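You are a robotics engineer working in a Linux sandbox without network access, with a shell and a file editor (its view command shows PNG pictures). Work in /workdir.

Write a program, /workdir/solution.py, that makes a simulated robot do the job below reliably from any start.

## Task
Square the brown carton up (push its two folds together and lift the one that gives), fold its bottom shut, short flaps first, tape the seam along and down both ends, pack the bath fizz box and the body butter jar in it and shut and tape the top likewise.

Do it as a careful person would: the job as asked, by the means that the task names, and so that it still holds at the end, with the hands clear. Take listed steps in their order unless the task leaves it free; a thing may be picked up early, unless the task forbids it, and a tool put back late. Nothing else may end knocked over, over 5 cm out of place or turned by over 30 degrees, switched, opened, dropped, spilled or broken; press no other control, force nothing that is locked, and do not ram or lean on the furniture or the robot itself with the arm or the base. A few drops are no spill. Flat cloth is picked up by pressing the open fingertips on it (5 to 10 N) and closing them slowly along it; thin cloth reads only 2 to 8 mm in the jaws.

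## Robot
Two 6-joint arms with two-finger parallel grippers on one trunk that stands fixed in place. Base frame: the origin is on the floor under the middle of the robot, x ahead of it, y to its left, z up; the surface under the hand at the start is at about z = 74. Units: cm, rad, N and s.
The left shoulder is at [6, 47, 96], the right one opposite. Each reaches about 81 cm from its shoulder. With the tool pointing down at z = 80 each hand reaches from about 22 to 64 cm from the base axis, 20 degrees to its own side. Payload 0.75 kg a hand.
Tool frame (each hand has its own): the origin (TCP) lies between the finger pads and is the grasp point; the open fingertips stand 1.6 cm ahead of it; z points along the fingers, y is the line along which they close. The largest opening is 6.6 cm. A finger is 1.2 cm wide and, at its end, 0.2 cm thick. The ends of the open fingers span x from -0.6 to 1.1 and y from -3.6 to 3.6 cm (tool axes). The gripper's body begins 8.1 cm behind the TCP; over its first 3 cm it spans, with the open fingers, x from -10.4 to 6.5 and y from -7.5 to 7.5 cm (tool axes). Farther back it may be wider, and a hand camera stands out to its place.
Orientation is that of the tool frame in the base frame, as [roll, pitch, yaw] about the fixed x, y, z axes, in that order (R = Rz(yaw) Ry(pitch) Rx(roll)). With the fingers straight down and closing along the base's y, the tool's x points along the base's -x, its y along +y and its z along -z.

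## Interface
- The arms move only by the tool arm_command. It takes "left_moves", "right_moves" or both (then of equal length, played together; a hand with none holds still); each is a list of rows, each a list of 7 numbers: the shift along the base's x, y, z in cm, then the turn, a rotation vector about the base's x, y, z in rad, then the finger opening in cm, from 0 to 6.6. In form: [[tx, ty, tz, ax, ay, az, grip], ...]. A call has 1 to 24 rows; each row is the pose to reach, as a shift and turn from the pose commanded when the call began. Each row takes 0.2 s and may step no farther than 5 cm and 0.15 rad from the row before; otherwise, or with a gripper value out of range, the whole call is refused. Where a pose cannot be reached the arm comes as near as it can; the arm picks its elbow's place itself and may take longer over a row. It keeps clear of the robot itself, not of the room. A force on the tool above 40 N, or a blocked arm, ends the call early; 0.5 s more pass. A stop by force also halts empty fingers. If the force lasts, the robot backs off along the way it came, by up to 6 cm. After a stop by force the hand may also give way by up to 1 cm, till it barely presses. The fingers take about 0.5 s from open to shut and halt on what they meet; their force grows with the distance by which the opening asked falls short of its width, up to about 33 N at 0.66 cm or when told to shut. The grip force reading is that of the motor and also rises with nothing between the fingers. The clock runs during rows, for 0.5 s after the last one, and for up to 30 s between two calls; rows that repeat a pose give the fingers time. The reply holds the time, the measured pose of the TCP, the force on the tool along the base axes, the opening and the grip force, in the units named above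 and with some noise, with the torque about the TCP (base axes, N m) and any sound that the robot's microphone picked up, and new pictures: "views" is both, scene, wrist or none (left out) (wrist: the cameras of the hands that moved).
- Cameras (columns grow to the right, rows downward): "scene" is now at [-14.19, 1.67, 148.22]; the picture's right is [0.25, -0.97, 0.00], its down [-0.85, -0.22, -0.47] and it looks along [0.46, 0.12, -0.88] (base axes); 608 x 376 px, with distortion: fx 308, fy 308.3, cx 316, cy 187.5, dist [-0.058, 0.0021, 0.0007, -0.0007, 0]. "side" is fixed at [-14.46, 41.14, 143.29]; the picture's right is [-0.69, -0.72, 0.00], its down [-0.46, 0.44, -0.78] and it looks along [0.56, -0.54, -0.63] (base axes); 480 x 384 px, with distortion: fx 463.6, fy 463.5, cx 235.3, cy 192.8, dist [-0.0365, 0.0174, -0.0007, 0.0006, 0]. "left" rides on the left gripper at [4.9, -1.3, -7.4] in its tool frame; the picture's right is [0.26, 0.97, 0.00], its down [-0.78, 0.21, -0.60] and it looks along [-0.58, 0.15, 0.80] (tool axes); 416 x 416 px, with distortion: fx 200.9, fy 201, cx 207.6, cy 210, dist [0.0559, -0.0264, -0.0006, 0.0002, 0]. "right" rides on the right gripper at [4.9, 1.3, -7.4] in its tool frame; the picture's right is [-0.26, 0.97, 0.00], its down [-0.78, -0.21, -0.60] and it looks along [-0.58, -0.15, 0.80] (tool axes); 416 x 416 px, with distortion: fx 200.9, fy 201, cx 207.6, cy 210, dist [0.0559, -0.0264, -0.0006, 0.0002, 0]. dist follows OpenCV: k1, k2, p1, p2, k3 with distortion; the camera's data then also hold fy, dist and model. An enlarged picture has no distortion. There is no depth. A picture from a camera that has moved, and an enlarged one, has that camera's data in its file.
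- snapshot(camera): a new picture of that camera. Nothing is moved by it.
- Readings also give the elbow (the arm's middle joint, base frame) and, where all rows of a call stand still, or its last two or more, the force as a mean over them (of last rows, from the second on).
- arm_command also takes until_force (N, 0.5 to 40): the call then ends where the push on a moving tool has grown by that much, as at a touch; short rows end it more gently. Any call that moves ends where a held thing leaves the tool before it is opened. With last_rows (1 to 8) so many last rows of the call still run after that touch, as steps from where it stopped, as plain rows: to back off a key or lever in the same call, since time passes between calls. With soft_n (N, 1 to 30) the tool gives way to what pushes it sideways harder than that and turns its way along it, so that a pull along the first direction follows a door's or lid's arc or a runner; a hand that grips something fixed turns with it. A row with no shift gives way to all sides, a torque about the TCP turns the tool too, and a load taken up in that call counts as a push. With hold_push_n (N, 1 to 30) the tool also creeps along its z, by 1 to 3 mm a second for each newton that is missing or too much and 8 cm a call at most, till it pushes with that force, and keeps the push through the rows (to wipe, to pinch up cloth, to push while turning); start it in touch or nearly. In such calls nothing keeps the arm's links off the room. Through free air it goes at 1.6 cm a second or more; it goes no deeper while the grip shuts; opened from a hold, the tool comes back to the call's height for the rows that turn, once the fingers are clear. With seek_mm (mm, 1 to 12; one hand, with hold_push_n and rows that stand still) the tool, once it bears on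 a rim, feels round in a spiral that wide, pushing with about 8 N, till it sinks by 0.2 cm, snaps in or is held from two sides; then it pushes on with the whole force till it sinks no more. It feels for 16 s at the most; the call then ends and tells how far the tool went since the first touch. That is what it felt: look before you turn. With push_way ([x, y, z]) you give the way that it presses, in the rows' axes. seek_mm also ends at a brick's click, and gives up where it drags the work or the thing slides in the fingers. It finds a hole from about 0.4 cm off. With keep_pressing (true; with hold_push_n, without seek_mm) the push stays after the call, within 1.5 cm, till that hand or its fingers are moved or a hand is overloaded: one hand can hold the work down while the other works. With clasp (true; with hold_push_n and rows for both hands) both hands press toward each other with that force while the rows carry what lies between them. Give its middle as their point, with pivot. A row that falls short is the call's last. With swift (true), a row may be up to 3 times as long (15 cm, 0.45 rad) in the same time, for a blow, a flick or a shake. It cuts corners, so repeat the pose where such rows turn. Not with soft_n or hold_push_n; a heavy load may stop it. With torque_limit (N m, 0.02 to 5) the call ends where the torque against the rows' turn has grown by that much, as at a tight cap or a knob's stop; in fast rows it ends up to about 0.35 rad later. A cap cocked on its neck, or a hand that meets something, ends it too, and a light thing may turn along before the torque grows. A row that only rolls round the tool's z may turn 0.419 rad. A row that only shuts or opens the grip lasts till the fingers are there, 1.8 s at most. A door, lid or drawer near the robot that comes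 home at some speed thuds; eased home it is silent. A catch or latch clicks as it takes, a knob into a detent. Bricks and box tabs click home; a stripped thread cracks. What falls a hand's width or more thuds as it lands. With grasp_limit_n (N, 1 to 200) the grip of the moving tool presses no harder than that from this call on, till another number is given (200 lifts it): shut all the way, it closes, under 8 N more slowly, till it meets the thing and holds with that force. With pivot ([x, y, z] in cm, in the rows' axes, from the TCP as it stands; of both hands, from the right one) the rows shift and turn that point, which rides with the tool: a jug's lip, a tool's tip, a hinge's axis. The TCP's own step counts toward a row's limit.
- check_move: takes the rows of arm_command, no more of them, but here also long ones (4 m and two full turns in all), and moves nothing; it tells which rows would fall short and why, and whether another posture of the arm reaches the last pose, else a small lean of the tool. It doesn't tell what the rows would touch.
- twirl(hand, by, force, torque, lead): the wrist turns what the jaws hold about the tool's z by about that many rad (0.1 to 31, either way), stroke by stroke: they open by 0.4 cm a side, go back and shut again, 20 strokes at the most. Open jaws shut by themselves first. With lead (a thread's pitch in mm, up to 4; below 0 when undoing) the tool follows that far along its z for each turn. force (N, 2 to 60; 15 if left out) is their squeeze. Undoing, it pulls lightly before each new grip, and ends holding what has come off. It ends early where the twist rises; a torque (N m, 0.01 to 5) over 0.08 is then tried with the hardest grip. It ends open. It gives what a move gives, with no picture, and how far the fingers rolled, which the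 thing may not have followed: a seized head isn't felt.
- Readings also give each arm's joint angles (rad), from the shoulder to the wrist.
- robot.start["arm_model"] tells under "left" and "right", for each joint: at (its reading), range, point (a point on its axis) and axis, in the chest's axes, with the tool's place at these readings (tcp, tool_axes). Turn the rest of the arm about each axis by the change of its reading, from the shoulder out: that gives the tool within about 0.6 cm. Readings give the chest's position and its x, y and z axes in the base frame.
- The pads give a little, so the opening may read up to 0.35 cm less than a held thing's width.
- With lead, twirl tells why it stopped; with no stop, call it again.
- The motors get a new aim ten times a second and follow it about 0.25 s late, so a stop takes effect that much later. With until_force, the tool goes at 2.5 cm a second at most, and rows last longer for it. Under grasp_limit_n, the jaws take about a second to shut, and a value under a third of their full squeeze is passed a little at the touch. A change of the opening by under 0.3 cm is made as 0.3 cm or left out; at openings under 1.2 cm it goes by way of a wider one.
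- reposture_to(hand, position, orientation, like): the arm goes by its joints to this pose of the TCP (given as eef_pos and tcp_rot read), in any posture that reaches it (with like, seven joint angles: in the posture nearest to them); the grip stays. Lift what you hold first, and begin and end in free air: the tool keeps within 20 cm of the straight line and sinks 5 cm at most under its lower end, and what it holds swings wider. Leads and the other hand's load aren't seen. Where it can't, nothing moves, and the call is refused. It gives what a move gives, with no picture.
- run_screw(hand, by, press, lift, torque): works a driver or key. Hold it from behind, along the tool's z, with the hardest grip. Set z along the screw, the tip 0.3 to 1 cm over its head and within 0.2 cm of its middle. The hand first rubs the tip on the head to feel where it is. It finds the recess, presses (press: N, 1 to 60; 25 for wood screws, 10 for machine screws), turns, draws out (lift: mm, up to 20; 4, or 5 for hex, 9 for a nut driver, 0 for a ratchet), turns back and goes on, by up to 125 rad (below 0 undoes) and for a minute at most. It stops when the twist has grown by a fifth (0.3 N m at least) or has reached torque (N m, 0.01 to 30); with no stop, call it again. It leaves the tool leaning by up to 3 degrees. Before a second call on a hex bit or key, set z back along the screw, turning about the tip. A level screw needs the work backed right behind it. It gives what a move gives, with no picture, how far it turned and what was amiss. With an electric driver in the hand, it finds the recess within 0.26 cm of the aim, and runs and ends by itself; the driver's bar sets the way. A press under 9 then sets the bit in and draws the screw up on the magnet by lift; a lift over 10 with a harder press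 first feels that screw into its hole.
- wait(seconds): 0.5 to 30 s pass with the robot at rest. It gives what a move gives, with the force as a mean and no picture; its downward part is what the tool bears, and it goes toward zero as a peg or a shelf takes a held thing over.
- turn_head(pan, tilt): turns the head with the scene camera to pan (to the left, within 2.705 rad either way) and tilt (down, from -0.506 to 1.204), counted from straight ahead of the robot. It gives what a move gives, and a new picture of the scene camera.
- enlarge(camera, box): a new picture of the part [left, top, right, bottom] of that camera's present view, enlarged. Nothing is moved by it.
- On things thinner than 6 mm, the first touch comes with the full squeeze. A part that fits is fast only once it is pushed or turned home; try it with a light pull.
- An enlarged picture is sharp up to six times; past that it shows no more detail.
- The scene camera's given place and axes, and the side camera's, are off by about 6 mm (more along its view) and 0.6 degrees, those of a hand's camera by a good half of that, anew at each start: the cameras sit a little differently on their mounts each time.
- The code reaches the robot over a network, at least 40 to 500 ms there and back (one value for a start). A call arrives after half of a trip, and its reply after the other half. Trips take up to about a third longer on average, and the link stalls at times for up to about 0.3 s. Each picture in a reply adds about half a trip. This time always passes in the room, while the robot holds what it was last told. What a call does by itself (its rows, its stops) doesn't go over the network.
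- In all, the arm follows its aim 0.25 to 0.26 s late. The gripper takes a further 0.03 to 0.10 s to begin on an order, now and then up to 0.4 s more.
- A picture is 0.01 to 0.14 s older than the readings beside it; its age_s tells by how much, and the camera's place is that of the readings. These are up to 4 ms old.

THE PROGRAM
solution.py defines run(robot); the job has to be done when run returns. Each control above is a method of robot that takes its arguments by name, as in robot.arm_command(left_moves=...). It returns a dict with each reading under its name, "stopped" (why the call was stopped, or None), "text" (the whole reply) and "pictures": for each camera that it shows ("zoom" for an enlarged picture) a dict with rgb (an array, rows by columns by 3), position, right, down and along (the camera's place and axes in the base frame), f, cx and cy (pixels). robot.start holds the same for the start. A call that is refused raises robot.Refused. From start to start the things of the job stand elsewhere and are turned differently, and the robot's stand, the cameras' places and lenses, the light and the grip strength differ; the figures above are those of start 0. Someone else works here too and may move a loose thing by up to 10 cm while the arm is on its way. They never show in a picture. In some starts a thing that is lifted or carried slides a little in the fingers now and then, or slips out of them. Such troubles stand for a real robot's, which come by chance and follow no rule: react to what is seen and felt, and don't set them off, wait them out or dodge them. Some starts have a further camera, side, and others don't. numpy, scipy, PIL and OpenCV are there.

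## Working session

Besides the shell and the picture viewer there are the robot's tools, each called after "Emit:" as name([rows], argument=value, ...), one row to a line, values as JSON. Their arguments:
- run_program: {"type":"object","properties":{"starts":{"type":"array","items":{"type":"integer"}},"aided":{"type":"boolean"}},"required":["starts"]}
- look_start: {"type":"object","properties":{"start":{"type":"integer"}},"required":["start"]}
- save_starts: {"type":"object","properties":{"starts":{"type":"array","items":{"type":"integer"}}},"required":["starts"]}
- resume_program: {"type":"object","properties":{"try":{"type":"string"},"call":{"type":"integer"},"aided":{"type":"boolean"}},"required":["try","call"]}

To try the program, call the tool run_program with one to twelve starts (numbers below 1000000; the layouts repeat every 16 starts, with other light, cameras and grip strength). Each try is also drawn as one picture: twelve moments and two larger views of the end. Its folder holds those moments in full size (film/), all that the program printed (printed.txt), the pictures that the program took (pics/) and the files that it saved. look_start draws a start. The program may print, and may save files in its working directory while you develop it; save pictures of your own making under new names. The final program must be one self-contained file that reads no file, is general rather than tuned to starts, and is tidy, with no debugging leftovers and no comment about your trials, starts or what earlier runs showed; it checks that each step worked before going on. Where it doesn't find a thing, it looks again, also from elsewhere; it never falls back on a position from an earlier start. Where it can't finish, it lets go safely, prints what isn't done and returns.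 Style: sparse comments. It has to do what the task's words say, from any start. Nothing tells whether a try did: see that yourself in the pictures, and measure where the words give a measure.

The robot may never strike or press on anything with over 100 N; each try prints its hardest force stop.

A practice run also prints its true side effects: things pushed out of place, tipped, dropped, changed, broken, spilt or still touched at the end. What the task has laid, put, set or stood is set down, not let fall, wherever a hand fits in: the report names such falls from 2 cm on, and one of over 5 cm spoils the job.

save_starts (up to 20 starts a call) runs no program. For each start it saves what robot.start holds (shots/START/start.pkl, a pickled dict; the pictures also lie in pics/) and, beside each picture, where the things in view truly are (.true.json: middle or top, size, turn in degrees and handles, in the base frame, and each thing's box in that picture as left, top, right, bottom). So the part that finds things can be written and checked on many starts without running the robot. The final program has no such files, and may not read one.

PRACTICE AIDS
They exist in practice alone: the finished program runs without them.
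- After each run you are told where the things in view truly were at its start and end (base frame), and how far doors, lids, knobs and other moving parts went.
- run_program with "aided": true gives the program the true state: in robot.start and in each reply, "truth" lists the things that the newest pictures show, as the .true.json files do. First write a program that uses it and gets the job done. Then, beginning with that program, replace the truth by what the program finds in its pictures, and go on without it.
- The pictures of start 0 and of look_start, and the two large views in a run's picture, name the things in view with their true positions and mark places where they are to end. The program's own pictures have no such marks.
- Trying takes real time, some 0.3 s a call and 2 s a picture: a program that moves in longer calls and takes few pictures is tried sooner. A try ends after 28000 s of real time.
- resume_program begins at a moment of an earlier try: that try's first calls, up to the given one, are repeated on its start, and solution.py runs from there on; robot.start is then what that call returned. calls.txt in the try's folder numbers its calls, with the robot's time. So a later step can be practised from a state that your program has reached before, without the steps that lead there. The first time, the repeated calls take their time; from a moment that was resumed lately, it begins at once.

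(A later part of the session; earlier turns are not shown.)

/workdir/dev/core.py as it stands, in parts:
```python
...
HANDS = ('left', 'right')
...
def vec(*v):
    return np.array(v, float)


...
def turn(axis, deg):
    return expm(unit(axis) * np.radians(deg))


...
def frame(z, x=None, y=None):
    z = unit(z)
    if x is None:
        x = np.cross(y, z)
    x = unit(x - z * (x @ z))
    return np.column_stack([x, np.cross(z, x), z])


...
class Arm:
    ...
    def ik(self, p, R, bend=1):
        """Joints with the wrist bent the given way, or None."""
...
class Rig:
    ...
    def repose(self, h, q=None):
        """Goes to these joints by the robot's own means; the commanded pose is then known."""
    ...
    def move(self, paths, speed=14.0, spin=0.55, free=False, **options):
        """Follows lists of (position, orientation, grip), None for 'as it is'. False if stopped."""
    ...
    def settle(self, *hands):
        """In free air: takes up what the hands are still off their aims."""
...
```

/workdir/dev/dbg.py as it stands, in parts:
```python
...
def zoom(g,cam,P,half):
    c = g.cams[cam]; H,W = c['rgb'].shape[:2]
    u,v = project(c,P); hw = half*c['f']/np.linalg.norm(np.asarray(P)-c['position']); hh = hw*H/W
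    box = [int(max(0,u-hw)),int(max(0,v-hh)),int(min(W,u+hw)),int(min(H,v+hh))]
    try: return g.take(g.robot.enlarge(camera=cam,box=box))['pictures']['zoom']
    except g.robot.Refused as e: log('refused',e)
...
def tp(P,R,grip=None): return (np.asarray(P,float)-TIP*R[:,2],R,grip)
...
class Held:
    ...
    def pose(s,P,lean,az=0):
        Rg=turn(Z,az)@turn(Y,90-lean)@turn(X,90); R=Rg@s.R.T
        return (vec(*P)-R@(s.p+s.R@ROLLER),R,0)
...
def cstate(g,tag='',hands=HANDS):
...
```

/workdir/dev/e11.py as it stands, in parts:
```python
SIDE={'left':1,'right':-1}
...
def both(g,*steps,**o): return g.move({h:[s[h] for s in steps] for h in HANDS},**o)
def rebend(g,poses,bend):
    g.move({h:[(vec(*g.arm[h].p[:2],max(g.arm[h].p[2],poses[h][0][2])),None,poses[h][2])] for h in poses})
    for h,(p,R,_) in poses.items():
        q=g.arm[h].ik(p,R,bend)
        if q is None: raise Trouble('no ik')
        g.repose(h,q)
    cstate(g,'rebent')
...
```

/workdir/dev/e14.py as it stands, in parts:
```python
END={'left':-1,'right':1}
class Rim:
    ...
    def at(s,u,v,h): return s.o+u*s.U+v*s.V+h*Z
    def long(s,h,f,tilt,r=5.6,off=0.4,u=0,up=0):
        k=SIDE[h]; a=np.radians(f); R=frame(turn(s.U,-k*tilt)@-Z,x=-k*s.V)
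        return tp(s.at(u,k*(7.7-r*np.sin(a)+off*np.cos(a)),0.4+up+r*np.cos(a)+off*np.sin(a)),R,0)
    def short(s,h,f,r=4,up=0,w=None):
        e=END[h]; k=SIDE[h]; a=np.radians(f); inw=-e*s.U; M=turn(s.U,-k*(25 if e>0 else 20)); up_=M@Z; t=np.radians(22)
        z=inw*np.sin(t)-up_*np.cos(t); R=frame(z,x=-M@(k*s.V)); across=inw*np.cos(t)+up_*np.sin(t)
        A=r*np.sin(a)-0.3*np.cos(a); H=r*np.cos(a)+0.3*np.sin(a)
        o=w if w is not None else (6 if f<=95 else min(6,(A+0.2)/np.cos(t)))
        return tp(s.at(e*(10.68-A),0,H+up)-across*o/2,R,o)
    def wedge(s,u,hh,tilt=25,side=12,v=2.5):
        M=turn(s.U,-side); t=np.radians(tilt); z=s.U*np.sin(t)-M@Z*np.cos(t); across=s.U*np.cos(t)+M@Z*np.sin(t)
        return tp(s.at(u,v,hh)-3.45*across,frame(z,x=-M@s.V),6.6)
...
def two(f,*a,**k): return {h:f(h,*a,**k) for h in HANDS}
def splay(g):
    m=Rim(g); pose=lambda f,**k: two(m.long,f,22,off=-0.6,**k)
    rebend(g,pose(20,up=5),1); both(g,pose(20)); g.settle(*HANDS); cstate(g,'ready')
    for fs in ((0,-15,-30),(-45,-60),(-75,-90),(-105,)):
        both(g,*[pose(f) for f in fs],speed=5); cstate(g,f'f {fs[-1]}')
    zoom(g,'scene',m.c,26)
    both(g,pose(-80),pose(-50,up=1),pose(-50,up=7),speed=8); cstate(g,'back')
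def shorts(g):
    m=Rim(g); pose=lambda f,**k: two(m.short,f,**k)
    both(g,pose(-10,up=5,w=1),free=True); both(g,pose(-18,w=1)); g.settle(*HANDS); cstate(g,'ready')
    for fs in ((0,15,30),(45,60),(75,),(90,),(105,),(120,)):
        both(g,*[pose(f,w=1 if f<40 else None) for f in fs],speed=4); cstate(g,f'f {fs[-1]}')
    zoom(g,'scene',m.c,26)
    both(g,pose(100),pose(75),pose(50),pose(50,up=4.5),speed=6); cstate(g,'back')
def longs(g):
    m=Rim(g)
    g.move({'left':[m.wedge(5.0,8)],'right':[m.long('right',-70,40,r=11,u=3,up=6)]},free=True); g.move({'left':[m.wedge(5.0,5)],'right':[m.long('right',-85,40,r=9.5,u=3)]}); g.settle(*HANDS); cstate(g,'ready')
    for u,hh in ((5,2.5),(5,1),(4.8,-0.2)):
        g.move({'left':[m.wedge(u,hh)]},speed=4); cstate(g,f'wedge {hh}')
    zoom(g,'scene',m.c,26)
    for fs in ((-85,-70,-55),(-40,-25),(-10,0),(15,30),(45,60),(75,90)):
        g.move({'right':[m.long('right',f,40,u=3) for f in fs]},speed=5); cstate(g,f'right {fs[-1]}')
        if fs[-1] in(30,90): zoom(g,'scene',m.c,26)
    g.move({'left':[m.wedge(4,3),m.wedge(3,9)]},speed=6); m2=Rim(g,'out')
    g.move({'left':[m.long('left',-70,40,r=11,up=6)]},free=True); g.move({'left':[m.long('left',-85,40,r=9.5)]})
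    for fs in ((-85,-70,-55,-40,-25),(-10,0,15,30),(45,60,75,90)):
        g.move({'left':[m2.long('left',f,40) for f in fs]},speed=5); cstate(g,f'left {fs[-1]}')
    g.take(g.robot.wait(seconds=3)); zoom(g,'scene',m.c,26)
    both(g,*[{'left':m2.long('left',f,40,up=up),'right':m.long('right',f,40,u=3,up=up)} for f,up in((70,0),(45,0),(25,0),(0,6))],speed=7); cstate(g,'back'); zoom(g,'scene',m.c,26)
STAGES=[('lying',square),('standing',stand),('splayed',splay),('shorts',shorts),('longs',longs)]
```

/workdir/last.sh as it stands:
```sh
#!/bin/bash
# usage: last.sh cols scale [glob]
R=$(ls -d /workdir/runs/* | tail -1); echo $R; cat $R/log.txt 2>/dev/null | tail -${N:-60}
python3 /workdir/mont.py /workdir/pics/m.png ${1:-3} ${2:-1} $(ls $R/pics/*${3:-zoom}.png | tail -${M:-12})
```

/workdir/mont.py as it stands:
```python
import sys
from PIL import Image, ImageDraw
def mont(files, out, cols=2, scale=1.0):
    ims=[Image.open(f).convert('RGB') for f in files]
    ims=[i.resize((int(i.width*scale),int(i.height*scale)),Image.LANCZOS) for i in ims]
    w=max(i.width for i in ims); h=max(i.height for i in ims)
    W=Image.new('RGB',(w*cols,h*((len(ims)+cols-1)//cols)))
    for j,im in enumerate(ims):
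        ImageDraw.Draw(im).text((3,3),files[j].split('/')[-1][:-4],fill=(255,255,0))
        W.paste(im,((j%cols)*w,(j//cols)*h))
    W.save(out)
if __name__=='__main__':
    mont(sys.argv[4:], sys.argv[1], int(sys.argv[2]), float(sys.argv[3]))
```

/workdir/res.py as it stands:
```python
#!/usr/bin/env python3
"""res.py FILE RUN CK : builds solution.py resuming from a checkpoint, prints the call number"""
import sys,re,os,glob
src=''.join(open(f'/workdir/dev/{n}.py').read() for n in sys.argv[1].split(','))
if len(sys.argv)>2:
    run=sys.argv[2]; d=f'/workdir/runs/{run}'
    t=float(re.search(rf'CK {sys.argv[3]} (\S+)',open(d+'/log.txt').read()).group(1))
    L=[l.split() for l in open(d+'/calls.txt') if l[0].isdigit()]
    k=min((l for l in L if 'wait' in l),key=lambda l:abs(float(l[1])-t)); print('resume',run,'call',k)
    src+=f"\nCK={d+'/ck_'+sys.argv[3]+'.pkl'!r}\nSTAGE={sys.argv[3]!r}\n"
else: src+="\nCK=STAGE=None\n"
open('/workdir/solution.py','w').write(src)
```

```bash
cd /workdir && N=52 ./last.sh 4 0.7 | cut -c1-230 | sed 's/top=[^ ]* //'
```

```text
/workdir/runs/029_start44
squeeze -0.7 f=26 t=63 c=35.5,-6.7,84.9 e1=-0.00,0.00,-1.00 th=90 B[-0 0 0 0] T[-0 0 0 0] | l 33.2,0.7,87.3 e=0.2,0.3,-0.1 F=-10,20,11 | r 34.4,-14.3,87.2 e=0.5,-0.5,-0.2 F=-8,-17,9 
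lifted t=64 c=35.1,-6.6,86.7 e1=-0.01,0.02,-1.00 th=93 B[-0 0 0 0] T[-0 0 0 0] | l 32.8,0.8,88.9 e=-0.1,0.3,-1.0 F=6,-1,-12 | r 33.9,-14.2,89.3 e=-0.0,-0.4,-0.5 F=8,-3,-9 
30 t=66 c=34.4,-6.5,91.6 e1=-0.50,0.02,-0.87 th=91 B[-0 0 0 0] T[-0 0 0 0] | l 34.7,1.2,94.2 e=0.3,0.4,-0.6 F=-2,8,-10 | r 33.9,-14.0,94.4 e=0.2,-0.4,-0.4 F=10,-5,-10 
60 t=68 c=33.6,-6.2,92.3 e1=-0.86,0.11,-0.50 th=88 B[-0 0 0 0] T[-0 0 0 0] | l 36.1,1.2,94.7 e=0.4,0.5,-0.3 F=-8,13,3 | r 33.8,-13.8,94.4 e=0.1,-0.4,-0.6 F=2,-5,4 
90 t=70 c=32.8,-5.9,88.8 e1=-0.97,0.23,0.00 th=88 B[-0 0 0 0] T[-0 0 0 0] | l 37.1,0.9,89.9 e=0.4,0.5,-0.3 F=-8,12,7 | r 33.0,-13.8,89.8 e=-0.2,-0.2,-0.4 F=3,-3,5 
down t=72 c=33.0,-5.8,86.7 e1=-0.98,0.22,-0.00 th=86 B[-0 0 0 0] T[-0 0 0 0] | l 37.3,1.0,87.8 e=0.7,0.6,-0.3 F=-8,14,7 | r 33.1,-13.7,87.7 e=-0.1,-0.1,-0.3 F=-8,-12,8 
skew -0.9 t=73 c=32.8,-5.9,86.5 e1=-0.97,0.22,0.01 th=91 B[-0 0 0 0] T[-0 0 0 0] | l 36.7,1.0,87.6 e=0.4,0.6,-0.5 F=12,-1,-10 | r 33.6,-13.9,87.6 e=-0.1,-0.2,-0.5 F=-8,-8,4 
skew -0.6 t=74 c=32.8,-5.9,86.7 e1=-0.97,0.23,0.00 th=91 B[-0 0 0 0] T[-0 0 0 0] | l 36.7,0.9,87.9 e=0.3,0.5,-0.1 F=-4,8,-2 | r 33.4,-13.9,87.6 e=-0.1,-0.3,-0.5 F=4,-5,2 
skew -0.3 t=74 c=32.8,-5.9,86.7 e1=-0.97,0.23,0.00 th=89 B[-0 0 0 0] T[-0 0 0 0] | l 37.0,0.9,88.1 e=0.5,0.5,0.0 F=-8,12,6 | r 33.2,-13.8,87.5 e=-0.1,-0.2,-0.5 F=4,-4,-1 
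skew -0.5 t=75 c=32.8,-5.9,86.7 e1=-0.97,0.23,0.00 th=90 B[-0 0 0 0] T[-0 0 0 0] | l 36.8,1.0,87.9 e=0.4,0.6,-0.2 F=8,1,-2 | r 33.3,-13.8,87.6 e=-0.2,-0.2,-0.5 F=-8,-8,4 
free t=77 c=32.9,-6.0,85.9 e1=-0.97,0.23,0.00 th=90 B[-0 0 0 0] T[0 0 0 0] | l 37.0,4.1,87.3 e=-0.3,0.1,-0.3 F=10,-6,-11 | r 32.3,-17.3,87.5 e=-0.2,-0.1,-0.2 F=5,4,-11 
standing t=80 c=32.9,-6.0,85.9 e1=-0.97,0.23,0.00 th=90 B[-0 0 0 0] T[0 0 0 0] | l 38.6,8.9,100.4 e=-0.2,0.1,-0.2 F=-1,-1,-7 | r 30.8,-22.0,100.4 e=-0.2,0.0,-0.3 F=9,2,-7 
CK standing 80.8
rim t=81 c=32.9,-6.0,85.9 e1=-0.97,0.23,0.00 th=90 B[-0 0 0 0] T[0 0 0 0] | l 38.5,9.0,100.5 e=-0.2,0.2,-0.1 F=-2,0,-7 | r 30.8,-22.0,100.4 e=-0.3,-0.0,-0.2 F=9,2,-8 
rebent t=90 c=32.9,-6.0,85.9 e1=-0.97,0.23,0.00 th=90 B[-0 0 0 0] T[0 0 0 0] | l 34.1,-0.7,99.4 e=0.0,0.1,0.0 F=-12,16,-6 | r 31.6,-11.4,99.6 e=0.0,0.0,0.0 F=-7,-8,-4 
ready t=92 c=33.0,-5.9,85.9 e1=-0.97,0.23,-0.00 th=90 B[-4 -3 0 0] T[0 0 0 0] | l 34.2,-0.9,95.2 e=0.0,0.0,-0.0 F=-12,12,-1 | r 31.7,-11.2,95.2 e=0.1,-0.1,-0.1 F=-9,-7,-3 
f -30 t=93 c=32.7,-6.0,85.9 e1=-0.97,0.23,0.00 th=90 B[-28 -28 0 0] T[0 0 0 0] | l 34.8,3.2,95.5 e=-0.4,-0.5,0.2 F=10,-19,2 | r 30.5,-15.5,95.5 e=-0.1,0.2,0.1 F=9,14,1 
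f -60 t=95 c=32.8,-5.5,85.9 e1=-0.97,0.22,0.00 th=90 B[-45 -51 0 0] T[3 -2 0 0] | l 35.5,5.5,94.5 e=-0.3,-0.4,1.0 F=10,-16,4 | r 30.2,-17.7,94.2 e=0.1,0.2,0.7 F=8,11,6 
f -90 t=96 c=32.8,-5.6,85.9 e1=-0.98,0.22,0.00 th=90 B[-83 -84 0 0] T[3 -2 0 0] | l 36.0,6.9,91.2 e=0.0,-0.0,0.4 F=1,-3,8 | r 29.9,-18.9,91.0 e=0.1,0.0,0.2 F=2,2,10 
f -105 t=97 c=32.8,-5.5,85.9 e1=-0.98,0.22,0.00 th=90 B[-100 -97 0 0] T[3 -2 0 0] | l 36.0,6.9,89.6 e=0.0,-0.0,0.3 F=1,-2,9 | r 29.9,-18.9,89.5 e=0.1,-0.0,0.1 F=1,1,10 
back t=100 c=32.8,-5.6,85.9 e1=-0.97,0.22,0.00 th=90 B[-50 -49 0 0] T[2 -1 0 0] | l 35.8,5.5,101.3 e=0.1,0.3,0.1 F=-0,-0,-6 | r 30.2,-17.4,101.1 e=0.0,-0.1,-0.1 F=-0,0,-8 
splayed t=100 c=32.8,-5.6,85.9 e1=-0.97,0.22,0.00 th=90 B[-50 -49 0 0] T[2 -1 0 0] | l 35.8,5.5,101.3 e=0.1,0.3,0.1 F=-0,-0,-6 | r 30.2,-17.4,101.1 e=0.0,-0.1,-0.1 F=-0,0,-8 
CK splayed 101.3
rim t=101 c=32.8,-5.6,85.9 e1=-0.97,0.22,0.00 th=90 B[-50 -49 0 0] T[2 -1 0 0] | l 35.8,5.5,101.4 e=0.1,0.3,0.1 F=1,-1,-7 | r 30.2,-17.4,101.2 e=0.0,-0.1,-0.1 F=1,1,-9 
ready t=105 c=32.8,-5.6,85.9 e1=-0.97,0.22,0.00 th=90 B[-50 -49 0 0] T[2 -1 0 0] | l 20.3,-2.8,93.1 e=-0.1,0.1,-0.3 F=0,-4,2 | r 45.1,-8.3,93.1 e=-0.0,0.1,-0.2 F=-3,-2,-7 
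f 30 t=107 c=33.0,-6.2,85.9 e1=-0.98,0.21,-0.00 th=87 B[-50 -49 15 16] T[0 2 0 0] | l 22.7,-4.0,93.5 e=-0.9,-0.4,0.3 F=-11,14,2 | r 42.8,-8.1,93.9 e=0.8,-0.5,0.6 F=22,10,1 
f 60 t=109 c=35.4,-6.6,85.9 e1=-0.97,0.24,0.00 th=87 B[-50 -49 12 61] T[1 1 0 0] | l 22.3,-4.0,91.4 e=-0.5,-0.2,0.4 F=-8,14,5 | r 43.0,-7.4,91.9 e=0.2,0.0,0.9 F=18,10,3 
f 75 t=110 c=35.5,-6.9,85.9 e1=-0.97,0.23,-0.00 th=85 B[-50 -49 15 70] T[0 2 0 0] | l 22.6,-4.3,91.1 e=-0.7,-0.4,1.0 F=-6,-1,11 | r 42.8,-7.4,91.1 e=0.5,-0.1,1.0 F=19,10,2 
f 90 t=111 c=35.7,-6.8,85.9 e1=-0.98,0.22,0.00 th=84 B[-50 -49 16 71] T[1 0 0 0] | l 22.6,-4.5,90.5 e=-0.9,-0.6,1.5 F=-9,0,16 | r 43.0,-7.1,90.9 e=0.8,0.1,1.9 F=13,3,17 
f 105 t=112 c=35.5,-7.1,85.9 e1=-0.98,0.21,-0.00 th=85 B[-50 -49 7 72] T[-1 3 0 0] | l 22.6,-4.6,89.4 e=-1.5,-0.7,1.1 F=-12,7,13 | r 43.0,-7.4,90.7 e=1.5,-0.2,2.4 F=23,6,10 
f 120 t=114 c=35.5,-6.9,85.9 e1=-0.98,0.21,0.00 th=86 B[-50 -49 6 83] T[1 1 0 0] | l 22.8,-4.5,88.2 e=-1.1,-0.6,0.8 F=-7,4,11 | r 43.1,-7.2,90.5 e=1.4,0.0,3.1 F=2,-5,22 
back t=117 c=35.4,-6.7,85.9 e1=-0.97,0.25,-0.00 th=93 B[-50 -49 6 43] T[1 1 0 0] | l 22.3,-3.7,96.2 e=-0.0,-0.0,0.1 F=1,0,-8 | r 43.5,-7.8,96.4 e=0.2,-0.2,0.4 F=-1,-1,-8 
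shorts t=117 c=35.4,-6.7,85.9 e1=-0.97,0.25,-0.00 th=93 B[-50 -49 6 43] T[1 1 0 0] | l 22.3,-3.7,96.2 e=-0.0,-0.0,0.1 F=1,0,-8 | r 43.5,-7.8,96.4 e=0.2,-0.2,0.4 F=-1,-1,-8 
CK shorts 118.0
rim t=118 c=35.4,-6.7,85.9 e1=-0.97,0.25,-0.00 th=93 B[-50 -49 6 43] T[1 1 0 0] | l 22.3,-3.7,96.2 e=-0.0,-0.1,0.2 F=1,-0,-8 | r 43.5,-7.8,96.5 e=0.2,-0.2,0.4 F=-1,-1,-6 
ready t=123 c=45.2,-7.8,85.9 e1=-0.95,0.31,0.00 th=91 B[-50 -49 6 43] T[1 1 0 0] | l 37.6,-5.1,93.2 e=-0.1,-0.1,-0.2 F=5,-9,2 | r 34.0,-24.1,90.6 e=0.0,-0.0,-0.0 F=1,2,4 
wedge 2.5 t=124 c=45.2,-7.8,85.9 e1=-0.95,0.31,0.00 th=91 B[-50 -49 6 43] T[1 1 0 0] | l 37.6,-5.1,90.8 e=-0.1,-0.0,-0.1 F=-0,2,3 | r 34.0,-24.1,90.6 e=0.0,-0.0,-0.0 F=1,2,4 
wedge 1 t=125 c=45.2,-7.8,85.9 e1=-0.95,0.31,-0.00 th=91 B[-50 -49 6 43] T[1 1 0 0] | l 37.6,-5.2,89.4 e=-0.1,-0.1,-0.0 F=2,-4,5 | r 34.0,-24.1,90.6 e=0.0,-0.0,-0.0 F=2,2,4 
wedge -0.2 t=126 c=45.1,-8.0,85.9 e1=-0.95,0.31,-0.00 th=91 B[-50 -49 6 43] T[-0 3 0 0] | l 37.6,-5.5,89.2 e=0.0,-0.4,1.0 F=5,-11,16 | r 34.0,-24.1,90.6 e=0.0,-0.0,-0.0 F=1,2,4 
right -55 t=129 c=45.1,-8.0,85.9 e1=-0.95,0.31,-0.00 th=91 B[-50 -49 6 43] T[-1 3 0 0] | l 37.6,-5.5,89.2 e=0.0,-0.5,1.0 F=6,-10,16 | r 35.1,-19.6,93.2 e=-0.0,0.0,0.1 F=-0,-1,-9 
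right -25 t=130 c=45.1,-8.0,85.9 e1=-0.95,0.31,-0.00 th=91 B[-50 -31 6 43] T[-1 3 0 0] | l 37.6,-5.5,89.2 e=0.0,-0.5,1.0 F=6,-11,18 | r 35.6,-17.6,95.1 e=-0.0,-0.0,-0.0 F=-9,-7,-3 
right 0 t=132 c=45.1,-8.0,85.9 e1=-0.95,0.31,-0.00 th=91 B[-50 -10 6 43] T[-1 3 0 0] | l 37.6,-5.5,89.2 e=0.0,-0.5,1.0 F=5,-10,16 | r 36.4,-15.4,95.7 e=0.1,-0.1,-0.1 F=-6,-6,-1 
right 30 t=133 c=45.8,-5.0,85.9 e1=-1.00,0.04,0.00 th=74 B[-50 1 6 43] T[1 1 0 0] | l 37.7,-5.4,89.2 e=0.1,-0.4,1.0 F=4,-9,14 | r 37.2,-12.8,95.2 e=0.2,-0.2,-0.0 F=-10,-11,-1 
right 60 t=135 c=44.9,-0.4,85.9 e1=-0.91,-0.40,-0.00 th=48 B[-50 -2 6 42] T[1 -0 0 0] | l 37.7,-5.4,89.2 e=0.1,-0.3,1.0 F=4,-8,14 | r 37.8,-10.5,93.5 e=0.3,-0.1,0.1 F=-6,-11,2 
right 90 t=136 c=44.4,0.5,85.9 e1=-0.87,-0.49,-0.00 th=42 B[-50 -3 6 38] T[1 -0 0 0] | l 37.7,-5.4,89.2 e=0.1,-0.3,1.0 F=3,-7,14 | r 37.9,-9.7,90.7 e=0.2,-0.2,0.1 F=3,-2,7 
out t=139 c=44.9,0.2,85.9 e1=-0.98,-0.20,0.00 th=65 B[-50 -15 6 38] T[1 -0 0 0] | l 35.5,-4.7,97.6 e=-0.3,-0.2,0.3 F=1,0,-8 | r 37.6,-9.5,90.4 e=-0.1,0.0,-0.2 F=-0,-0,4 
left -25 t=146 c=46.7,14.4,89.9 e1=-0.93,-0.26,-0.27 th=87 B[-50 -19 97 38] T[6 -0 1 0] | l 42.7,13.3,92.5 e=0.1,0.1,0.0 F=-3,1,-0 | r 37.6,-9.4,90.5 e=-0.1,0.1,-0.1 F=0,-1,1  STOP row 12 (left hand): the held
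left 30 t=149 c=51.5,8.1,85.9 e1=-0.98,-0.21,0.00 th=82 B[-50 -19 51 38] T[1 1 1 0] | l 43.9,5.4,95.0 e=0.0,0.1,-0.3 F=-10,8,-0 | r 37.6,-9.4,90.5 e=-0.1,0.1,-0.1 F=1,-0,0 
left 90 t=151 c=52.5,8.2,85.9 e1=-0.98,-0.21,-0.00 th=90 B[-61 -19 68 38] T[1 1 1 1] | l 44.3,2.0,90.9 e=-0.2,-0.2,0.3 F=0,0,10 | r 37.6,-9.4,90.5 e=-0.1,0.1,-0.1 F=1,0,1 
back t=158 c=52.5,8.5,85.9 e1=-0.98,-0.21,0.00 th=90 B[-50 -19 50 38] T[2 0 1 1] | l 43.4,8.4,101.8 e=0.1,0.2,0.0 F=-0,-2,-7 | r 36.5,-15.2,102.8 e=0.3,0.1,1.0 F=-0,1,-8 
longs t=158 c=52.5,8.5,85.9 e1=-0.98,-0.21,0.00 th=90 B[-50 -19 50 38] T[2 0 1 1] | l 43.4,8.4,101.8 e=0.1,0.2,0.0 F=-0,-2,-7 | r 36.5,-15.2,102.8 e=0.3,0.1,1.0 F=-0,1,-8 
CK longs 159.2
```

View /workdir/pics/m.png

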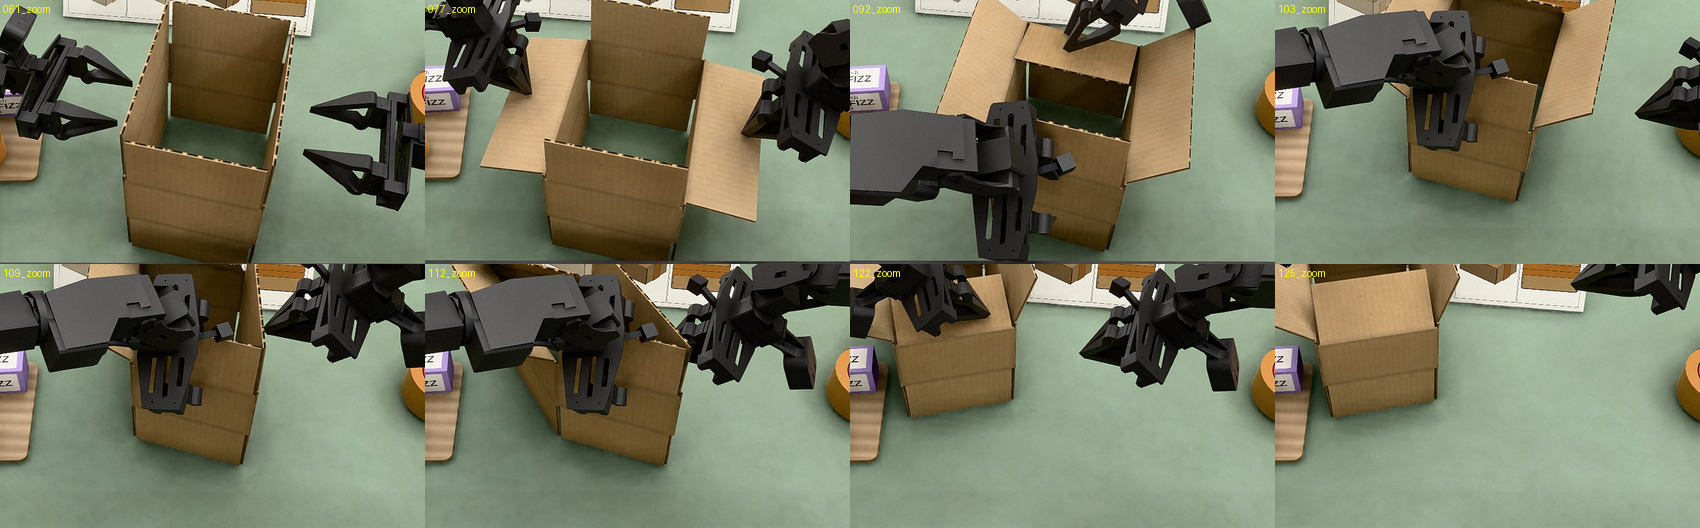

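```bash
cd /workdir && python3 - <<'E'
s=open('dev/e14.py').read()
a=s.index('    def short(s'); b=s.index('    def wedge')
s=s[:a]+'''    def end(s,h,A,H,o):
        e=END[h]; k=SIDE[h]; inw=-e*s.U; M=turn(s.U,-k*(20 if e>0 else 12)); up_=M@Z; t=np.radians(25)
        z=inw*np.sin(t)-up_*np.cos(t); R=frame(z,x=M@(k*s.V)); across=inw*np.cos(t)+up_*np.sin(t)
        return tp(s.at(e*(10.68-A),0,H)-across*o/2,R,o)
    def short(s,h,f,lead=0):
        a=np.radians(f); r=np.interp(f,(30,105),(5.9,4.2)); A=r*np.sin(a)-0.3*np.cos(a); H=r*np.cos(a)+0.3*np.sin(a)
        return s.end(h,A+lead*np.interp(f,(0,15,45,75),(0,1,1,0)),H,min(np.interp(f,(15,60),(1,6)),(A+0.2)/0.9 if f>95 else 9))
'''+s[b:]
a=s.index('def shorts(g'); b=s.index('def longs')
s=s[:a]+'''def shorts(g):
    m=Rim(g)
    rebend(g,{h:m.end(h,-2.5,9,1) for h in HANDS},1); both(g,{'left':m.end('left',-2,1,1),'right':m.end('right',-2,5.9,1)}); g.settle(*HANDS); cstate(g,'ready')
    g.move({'left':[m.end('left',0,1,1)]},speed=4)
    for h in ('right','left'):
        if h=='left': g.move({h:[m.end(h,-1.5,1,1),m.end(h,-1.5,5.9,1)]},speed=8)
        for fs in ((0,15),(30,),(45,60),(75,90),(105,)):
            g.move({h:[m.short(h,f,0.8) for f in fs]},speed=4); cstate(g,f'{h} {fs[-1]}')
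    zoom(g,'scene',m.c,26)
    both(g,two(m.short,120),speed=4); cstate(g,'120')
    both(g,two(m.short,100),two(m.short,75),two(m.end,3,5,6),two(m.end,3,9,6),speed=7); cstate(g,'back')
'''+s[b:]
s=s.replace("rebend(g,pose(20,up=5),1); both(g,pose(20))","both(g,pose(20,up=6),free=True); both(g,pose(20))")
s=s.replace("('splayed',splay),('shorts',shorts)","('shorts',shorts),('splayed',splay)")
open('dev/e14.py','w').write(s)
E
./res.py core,dbg,e11,e14 029_start44 standing && python3 dev/mock.py 12 2>&1 | tail -3
```

```text
resume 029_start44 call ['51', '80.8', 's', 'wait']
calls 61 clock 86
left qmin [ 0.42  0.15  0.97 -1.46 -1.44 -0.28] qmax [1.44 0.58 1.79 0.85 1.41 2.67]
right qmin [ 0.2  -0.38  0.72 -1.19 -1.34 -0.95] qmax [0.88 0.79 2.65 1.01 1.71 2.64]
```

```bash
cd /workdir && python3 - <<'E'
s=open('dev/e14.py').read()
s=s.replace("def splay(g):","""def transit(g,m,poses,top=12.5):
    def via(h,p): q=p+SIDE[h]*m.V*max(0,11-SIDE[h]*m.V@(p-m.o))-m.U*max(0,m.U@(p-m.o)-6); return vec(q[0],q[1],m.o[2]+top)
    g.move({h:[(via(h,g.arm[h].p),None,None)] for h in poses},speed=12)
    g.move({h:[(via(h,p),R,o)] for h,(p,R,o) in poses.items()},free=True)
    g.move({h:[v] for h,v in poses.items()},speed=12)
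def splay(g):""")
s=s.replace("both(g,pose(20,up=6),free=True)","transit(g,m,pose(20,up=5))")
s=s.replace("g.move({'left':[m.wedge(5.0,8)],'right':[m.long('right',-70,40,r=11,u=3,up=6)]},free=True)","transit(g,m,{'left':m.wedge(5.0,9),'right':m.long('right',-70,40,r=11,u=3,up=6)})")
s=s.replace("g.move({'left':[m.long('left',-70,40,r=11,up=6)]},free=True)","transit(g,m,{'left':m.long('left',-70,40,r=11,up=6)})")
open('dev/e14.py','w').write(s)
E
./res.py core,dbg,e11,e14 029_start44 standing && python3 dev/mock.py 12 2>&1 | tail -3
```

```text
resume 029_start44 call ['51', '80.8', 's', 'wait']
calls 67 clock 94
left qmin [ 0.42 -0.03  1.   -1.46 -1.44 -0.4 ] qmax [1.44 0.58 1.79 0.85 1.38 2.67]
right qmin [ 0.2  -0.4   0.72 -1.19 -1.34 -0.95] qmax [0.88 0.79 2.65 1.01 1.71 2.64]
```

Emit:
resume_program(try="029_start44", call=51, aided=true)

```text
start 44: the program crashed; ended at 136 s after 37 calls; force stops 0; side effects: none; picture: runs/030_start44/film.png
truly, at the start (base frame, cm): brown carton middle [34.7, -1.9, 74.2], turned -87.0 degrees; bath fizz box middle [46.5, 24.7, 77.4], turned -86.0 degrees; brown carton inside top [31.0, -2.1, 81.8], turned -87.0 degrees; body butter jar middle [37.4, 24.5, 77.6], turned -89.0 degrees; brown carton left wall middle [34.6, 1.1, 74.8], turned to 2.0 degrees (shut 90.0, open 0.0); order board middle [41.7, 24.6, 74.4], turned -89.0 degrees; brown carton left top flap middle [42.3, 1.5, 74.8], turned to 0.0 degrees (shut 90.0, open 0.0); brown carton left bottom flap middle [26.9, 0.6, 74.8], turned to 0.0 degrees (shut 90.0, open 0.0); brown carton front top flap middle [42.9, -1.5, 74.2], turned to 0.0 degrees (shut 90.0, open 0.0); brown carton front bottom flap middle [26.6, -2.4, 74.2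], turned to 0.0 degrees (shut 90.0, open 0.0); brown carton back wall middle [35.6, -16.9, 75.1], turned to 178.0 degrees (shut 90.0, open 0.0); brown carton back top flap middle [43.7, -16.5, 75.1], turned to 0.0 degrees (shut 90.0, open 0.0); brown carton back bottom flap middle [27.4, -17.4, 75.1], turned to 0.0 degrees (shut 90.0, open 0.0); brown carton right wall middle [35.7, -19.9, 74.4], turned to 2.0 degrees (shut 90.0, open 0.0); brown carton right top flap middle [43.5, -19.5, 74.4], turned to -0.0 degrees (shut 90.0, open 0.0); brown carton right bottom flap middle [28.0, -20.3, 74.4], turned to -0.0 degrees (shut 90.0, open 0.0)
truly, at the end (base frame, cm): brown carton middle [28.2, 6.9, 85.9], turned -174.0 degrees; bath fizz box middle [46.5, 24.7, 77.4], turned -86.0 degrees; brown carton inside top [29.0, -0.8, 89.6], turned -174.0 degrees; body butter jar middle [37.4, 24.5, 77.6], turned -89.0 degrees; brown carton front bottom flap middle [27.9, 9.8, 92.6], turned to -50.9 degrees (shut 90.0, open 0.0); brown carton back bottom flap middle [29.0, -11.3, 92.7], turned to -48.8 degrees (shut 90.0, open 0.0); brown carton back wall middle [28.7, -8.5, 85.9], turned to 94.3 degrees (shut 90.0, open 0.0); brown carton left bottom flap middle [39.1, 0.3, 93.6], turned to 0.0 degrees (shut 90.0, open 0.0); brown carton right bottom flap middle [16.3, -1.9, 93.3], turned to -23.8 degrees (shut 90.0, open 0.0); brown carton right wall middle [17.9, -1.9, 85.9], turned to 85.7 degrees (shut 90.0, open 0.0); brown carton left wall middle [39.1, 0.3, 85.9], turned to 85.7 degrees (shut 90.0, open 0.0); brown carton front top flap middle [28.2, 6.9, 77.8], turned to -0.4 degrees (shut 90.0, open 0.0); brown carton back top flap middle [28.7, -8.4, 77.8],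 turned to 1.6 degrees (shut 90.0, open 0.0); brown carton right top flap middle [17.9, -1.9, 78.2], turned to -0.0 degrees (shut 90.0, open 0.0); brown carton left top flap middle [39.1, 0.3, 78.2], turned to 0.0 degrees (shut 90.0, open 0.0); order board middle [41.7, 24.6, 74.4], turned -89.0 degrees
truly, parts that move: brown carton left wall turns from 90 (shut) to 0 (open) degrees: 2 at the start, 2 to 93.3 on the way, 85.7 at the end; brown carton left top flap turns from 90 (shut) to 0 (open) degrees: 0 at the start, 0 to 0 on the way, 0 at the end; brown carton left bottom flap turns from 90 (shut) to 0 (open) degrees: 0 at the start, 0 to 0 on the way, 0 at the end; brown carton front top flap turns from 90 (shut) to 0 (open) degrees: 0 at the start, -7.3 to 0.7 on the way, -0.4 at the end; brown carton front bottom flap turns from 90 (shut) to 0 (open) degrees: 0 at the start, -100.5 to 0 on the way, -50.9 at the end; brown carton back wall turns from 90 (shut) to 0 (open) degrees: 178 at the start, 86.7 to 178 on the way, 94.3 at the end; brown carton back top flap turns from 90 (shut) to 0 (open) degrees: 0 at the start, 0 to 10.3 on the way, 1.6 at the end; brown carton back bottom flap turns from 90 (shut) to 0 (open) degrees: 0 at the start, -96.8 to 0 on the way, -48.8 at the end
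Traceback (most recent call last):
  File "solution.py", line 484, in run
    f(g); snap(g,'scene'); cstate(g,name); save_ck(g,name)
    ~^^^
  File "solution.py", line 533, in longs
    transit(g,m,{'left':m.wedge(5.0,9),'right':m.long('right',-70,40,r=11,u=3,up=6)}); g.move({'left':[m.wedge(5.0,5)],'right':[m.long('right',-85,40,r=9.5,u=3)]}); g.settle(*HANDS); cstate(g,'ready')
    ~~~~~~~^^^^^^^^^^^^^^^^^^^^^^^^^^^^^^^^^^^^^^^^^^^^^^^^^^^^^^^^^^^^^^^^^^^^^^^^^^
  File "solution.py", line 511, in transit
    g.move({h:[(via(h,p),R,o)] for h,(p,R,o) in poses.items()},free=True)
    ~~~~~~^^^^^^^^^^^^^^^^^^^^^^^^^^^^^^^^^^^^^^^^^^^^^^^^^^^^^^^^^^^^^^^
  File "solution.py", line 224, in move
    rows = self.plan(paths, min(speed, 20), min(spin, 0.65), free)
  File "solution.py", line 213, in plan
    for row in self.stretch(dict(q), last, speed, spin, free):
               ~~~~~~~~~~~~^^^^^^^^^^^^^^^^^^^^^^^^^^^^^^^^^^
  File "solution.py", line 195, in stretch
    row = {h: joints(h, todo[-1], rows[-1][h]) for h in start}
              ~~~~~~^^^^^^^^^^^^^^^^^^^^^^^^^^
  File "solution.py", line 187, in joints
    raise Trouble(f'the {h} hand cannot reach {np.round(aim[h][0])}')
<run_path>.Trouble: the left hand cannot reach [ 29.  10. 102.]
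```

```bash
cd /workdir && N=52 ./last.sh 4 0.7 | cut -c1-230 | sed 's/top=[^ ]* //'
```

```text
/workdir/runs/030_start44
rim t=81 c=32.9,-6.0,85.9 e1=-0.97,0.23,0.00 th=90 B[-0 0 0 0] T[0 0 0 0] | l 38.6,9.0,100.5 e=-0.2,0.2,-0.1 F=-0,-0,-7 | r 30.8,-22.0,100.4 e=-0.3,-0.0,-0.2 F=9,3,-8 
rebent t=90 c=29.9,-5.3,87.9 e1=-0.95,0.23,-0.22 th=90 B[-0 0 -2 0] T[0 0 0 0] | l 19.8,-2.6,95.9 e=-0.0,0.0,0.1 F=2,-2,-7 | r 46.1,-9.2,97.8 e=-0.0,0.1,0.1 F=-23,-14,-7 
ready t=92 c=28.0,-3.9,89.0 e1=-0.92,0.13,-0.37 th=88 B[-1 0 -2 0] T[0 0 0 0] | l 20.0,-3.0,90.4 e=-0.1,0.0,-0.2 F=1,-8,2 | r 45.7,-8.9,95.6 e=0.0,0.1,0.1 F=24,14,4 
right 15 t=95 c=28.9,-4.0,88.4 e1=-0.95,0.15,-0.29 th=85 B[-1 0 -2 0] T[0 0 0 0] | l 21.9,-3.6,90.6 e=-0.2,-0.1,-0.0 F=-4,13,1 | r 41.6,-7.9,95.6 e=-0.2,0.2,0.2 F=20,14,2 
right 30 t=96 c=28.9,-4.0,88.4 e1=-0.95,0.15,-0.29 th=85 B[-1 0 -2 0] T[0 0 0 0] | l 21.9,-3.6,90.6 e=-0.2,-0.1,-0.0 F=-4,13,2 | r 41.0,-7.7,94.8 e=-0.1,0.1,0.3 F=18,13,1 
right 60 t=98 c=28.9,-4.0,88.4 e1=-0.95,0.15,-0.29 th=85 B[-1 0 -2 0] T[0 0 0 0] | l 22.0,-3.6,90.5 e=-0.1,-0.1,-0.1 F=-3,12,1 | r 41.3,-7.6,91.2 e=-0.1,-0.0,-0.3 F=2,1,4 
right 90 t=99 c=29.0,-3.9,88.1 e1=-0.96,0.15,-0.26 th=85 B[-2 0 -4 0] T[0 0 0 0] | l 22.0,-3.6,90.5 e=-0.0,-0.1,-0.1 F=-2,12,0 | r 41.9,-7.8,89.0 e=0.3,-0.2,0.1 F=6,2,6 
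right 105 t=100 c=29.0,-3.9,88.1 e1=-0.96,0.14,-0.26 th=85 B[-2 0 -4 0] T[1 0 0 0] | l 22.0,-3.6,90.5 e=-0.0,-0.1,-0.1 F=-2,11,2 | r 41.7,-7.7,88.0 e=0.2,-0.0,-0.1 F=7,4,6 
left 15 t=104 c=29.1,-2.1,86.8 e1=-1.00,0.02,-0.09 th=82 B[-1 0 -1 0] T[1 0 0 0] | l 24.0,-4.0,95.1 e=-0.0,-0.1,-0.3 F=-4,13,-2 | r 41.4,-7.6,87.8 e=-0.0,0.1,-0.3 F=3,1,4 
left 30 t=105 c=29.1,-2.1,86.8 e1=-1.00,0.02,-0.09 th=82 B[-1 0 -1 0] T[1 0 0 0] | l 24.6,-4.3,94.3 e=-0.1,-0.2,-0.2 F=-3,8,1 | r 41.4,-7.6,87.8 e=-0.0,0.1,-0.3 F=5,1,3 
left 60 t=106 c=28.6,-1.9,86.9 e1=-0.99,-0.04,-0.11 th=82 B[-1 0 -9 0] T[-2 3 0 0] | l 24.0,-4.8,92.3 e=-0.4,-0.5,0.8 F=-0,-10,21 | r 41.4,-7.6,87.8 e=-0.0,0.1,-0.3 F=3,2,4 
left 90 t=108 c=28.9,-2.3,86.7 e1=-0.99,-0.06,-0.08 th=81 B[-1 0 -22 0] T[-7 8 0 0] | l 22.9,-5.6,91.9 e=-1.3,-1.3,3.0 F=-5,-12,36 | r 41.5,-7.7,87.7 e=0.0,-0.0,-0.4 F=5,2,3 
left 105 t=109 c=30.0,-2.6,86.5 e1=-0.99,-0.07,-0.07 th=74 B[-1 0 -36 0] T[-7 10 -0 0] | l 23.1,-5.4,91.1 e=-1.3,-1.1,3.0 F=-8,-2,31 | r 41.8,-7.9,87.5 e=0.3,-0.2,-0.5 F=6,1,1 
120 t=110 c=31.0,-2.9,86.4 e1=-1.00,-0.07,-0.06 th=68 B[-1 0 -53 0] T[-3 8 -1 0] | l 23.9,-5.2,90.1 e=-0.3,-1.0,3.0 F=-2,-3,29 | r 42.0,-8.0,87.1 e=0.4,-0.2,0.0 F=3,-1,5 
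back t=113 c=28.2,-0.7,85.9 e1=-0.98,-0.19,0.00 th=79 B[-1 0 -24 0] T[-1 1 -1 0] | l 22.5,-3.8,97.5 e=-0.2,0.0,-0.1 F=1,0,-7 | r 43.1,-8.0,97.6 e=0.0,-0.0,0.0 F=-3,-1,-8 
shorts t=113 c=28.2,-0.7,85.9 e1=-0.98,-0.19,0.00 th=79 B[-1 0 -24 0] T[-1 1 -1 0] | l 22.5,-3.8,97.5 e=-0.2,0.0,-0.1 F=1,0,-7 | r 43.1,-8.0,97.6 e=0.0,-0.0,0.0 F=-3,-1,-8 
CK shorts 114.0
rim t=114 c=28.2,-0.7,85.9 e1=-0.98,-0.19,0.00 th=79 B[-1 0 -24 0] T[-1 1 -1 0] | l 22.5,-3.8,97.5 e=-0.3,0.0,-0.0 F=-1,0,-8 | r 43.1,-8.0,97.8 e=-0.0,-0.0,0.2 F=-2,-1,-7 
ready t=126 c=28.2,-0.3,85.9 e1=-0.98,-0.18,0.00 th=79 B[-4 -4 -24 0] T[0 0 -1 0] | l 27.4,4.5,95.2 e=0.1,0.1,-0.1 F=-7,10,-2 | r 29.2,-5.9,95.2 e=0.0,-0.0,-0.0 F=-7,-7,0 
f -30 t=127 c=28.3,-0.7,86.0 e1=-0.99,-0.12,-0.01 th=84 B[-33 -27 -24 0] T[0 1 -0 0] | l 26.5,9.0,95.3 e=0.1,-0.1,-0.0 F=8,-17,0 | r 29.8,-10.2,95.6 e=-0.3,0.3,0.2 F=8,17,1 
f -60 t=129 c=28.5,-0.7,85.9 e1=-0.99,-0.10,0.00 th=86 B[-52 -47 -24 0] T[-1 1 -0 0] | l 26.2,11.1,94.3 e=0.2,-0.2,0.8 F=6,-13,5 | r 30.4,-12.4,94.3 e=-0.1,0.3,0.7 F=8,13,6 
f -90 t=130 c=28.5,-0.7,85.9 e1=-0.99,-0.10,0.00 th=86 B[-86 -82 -24 0] T[-0 1 -0 0] | l 26.0,12.3,91.0 e=0.2,-0.0,0.2 F=-0,-3,10 | r 30.7,-13.8,91.0 e=0.1,0.0,0.2 F=2,5,10 
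f -105 t=131 c=28.5,-0.7,85.9 e1=-0.99,-0.10,0.00 th=86 B[-100 -97 -24 0] T[-0 1 -0 0] | l 26.0,12.3,89.5 e=0.3,-0.0,0.2 F=1,-2,10 | r 30.7,-13.8,89.6 e=0.0,-0.0,0.2 F=3,2,10 
back t=134 c=28.5,-0.8,85.9 e1=-0.99,-0.10,-0.00 th=86 B[-51 -49 -24 0] T[-0 2 -0 0] | l 26.2,10.8,101.1 e=0.2,0.2,-0.1 F=1,-1,-8 | r 30.5,-12.4,101.2 e=0.1,-0.2,-0.0 F=0,1,-8 
splayed t=134 c=28.5,-0.8,85.9 e1=-0.99,-0.10,-0.00 th=86 B[-51 -49 -24 0] T[-0 2 -0 0] | l 26.2,10.8,101.1 e=0.2,0.2,-0.1 F=1,-1,-8 | r 30.5,-12.4,101.2 e=0.1,-0.2,-0.0 F=0,1,-8 
CK splayed 135.4
rim t=135 c=28.5,-0.8,85.9 e1=-0.99,-0.10,-0.00 th=86 B[-51 -49 -24 0] T[-0 2 -0 0] | l 26.2,10.8,101.2 e=0.2,0.2,-0.1 F=0,-0,-8 | r 30.5,-12.4,101.3 e=0.1,-0.2,0.0 F=0,-0,-7 
```

View /workdir/pics/m.png

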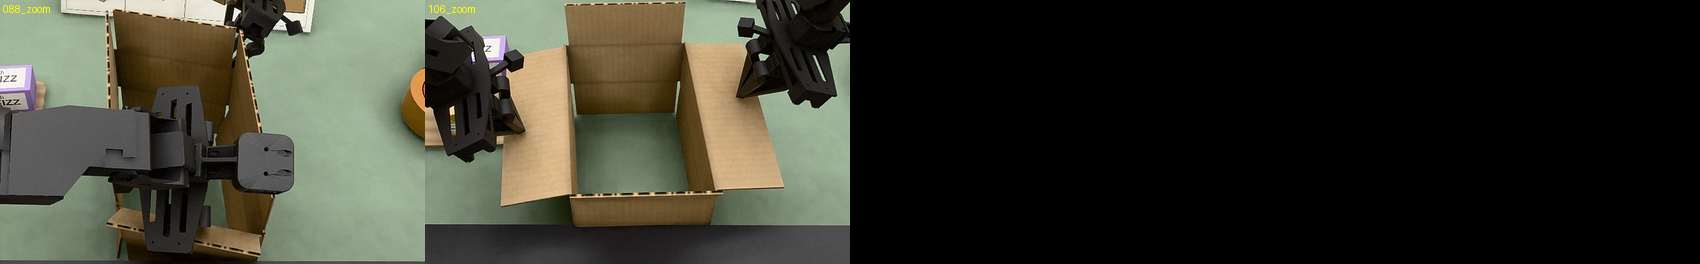

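```bash
cd /workdir && python3 - <<'E'
s=open('dev/e14.py').read()
a=s.index('def transit('); b=s.index('def splay')
s=s[:a]+'''PARK={'left':vec(28,20,107),'right':vec(28,-29,107)}
def transit(g,m,poses,bend=1):
    g.move({h:[(PARK[h],None,None)] for h in poses},speed=18)
    for h,(p,R,o) in poses.items():
        if g.arm[h].q[4]*bend<0: g.repose(h,g.arm[h].ik(PARK[h],R,bend))
    g.move({h:[(PARK[h],R,o)] for h,(p,R,o) in poses.items()},free=True,spin=0.65)
    g.move({h:[v] for h,v in poses.items()},speed=18)
'''+s[b:]
s=s.replace("rebend(g,{h:m.end(h,-2.5,9,1) for h in HANDS},1)","transit(g,m,{h:m.end(h,-1,10,1) for h in HANDS}); both(g,two(m.end,-2,8,1))")
s=s.replace("transit(g,m,pose(20,up=5))","transit(g,m,pose(20,up=6))").replace("m.wedge(5.0,9)","m.wedge(5.0,12)")
open('dev/e14.py','w').write(s)
E
./res.py core,dbg,e11,e14 029_start44 standing && python3 dev/mock.py 12 2>&1 | tail -3
```

```text
resume 029_start44 call ['51', '80.8', 's', 'wait']
calls 70 clock 102
left qmin [ 0.27 -0.38  0.97 -1.56 -1.55 -0.77] qmax [1.44 0.58 2.31 0.85 1.41 2.67]
right qmin [-0.08 -0.57  0.71 -1.47 -1.45 -1.06] qmax [0.89 0.76 2.67 1.01 1.74 2.64]
```

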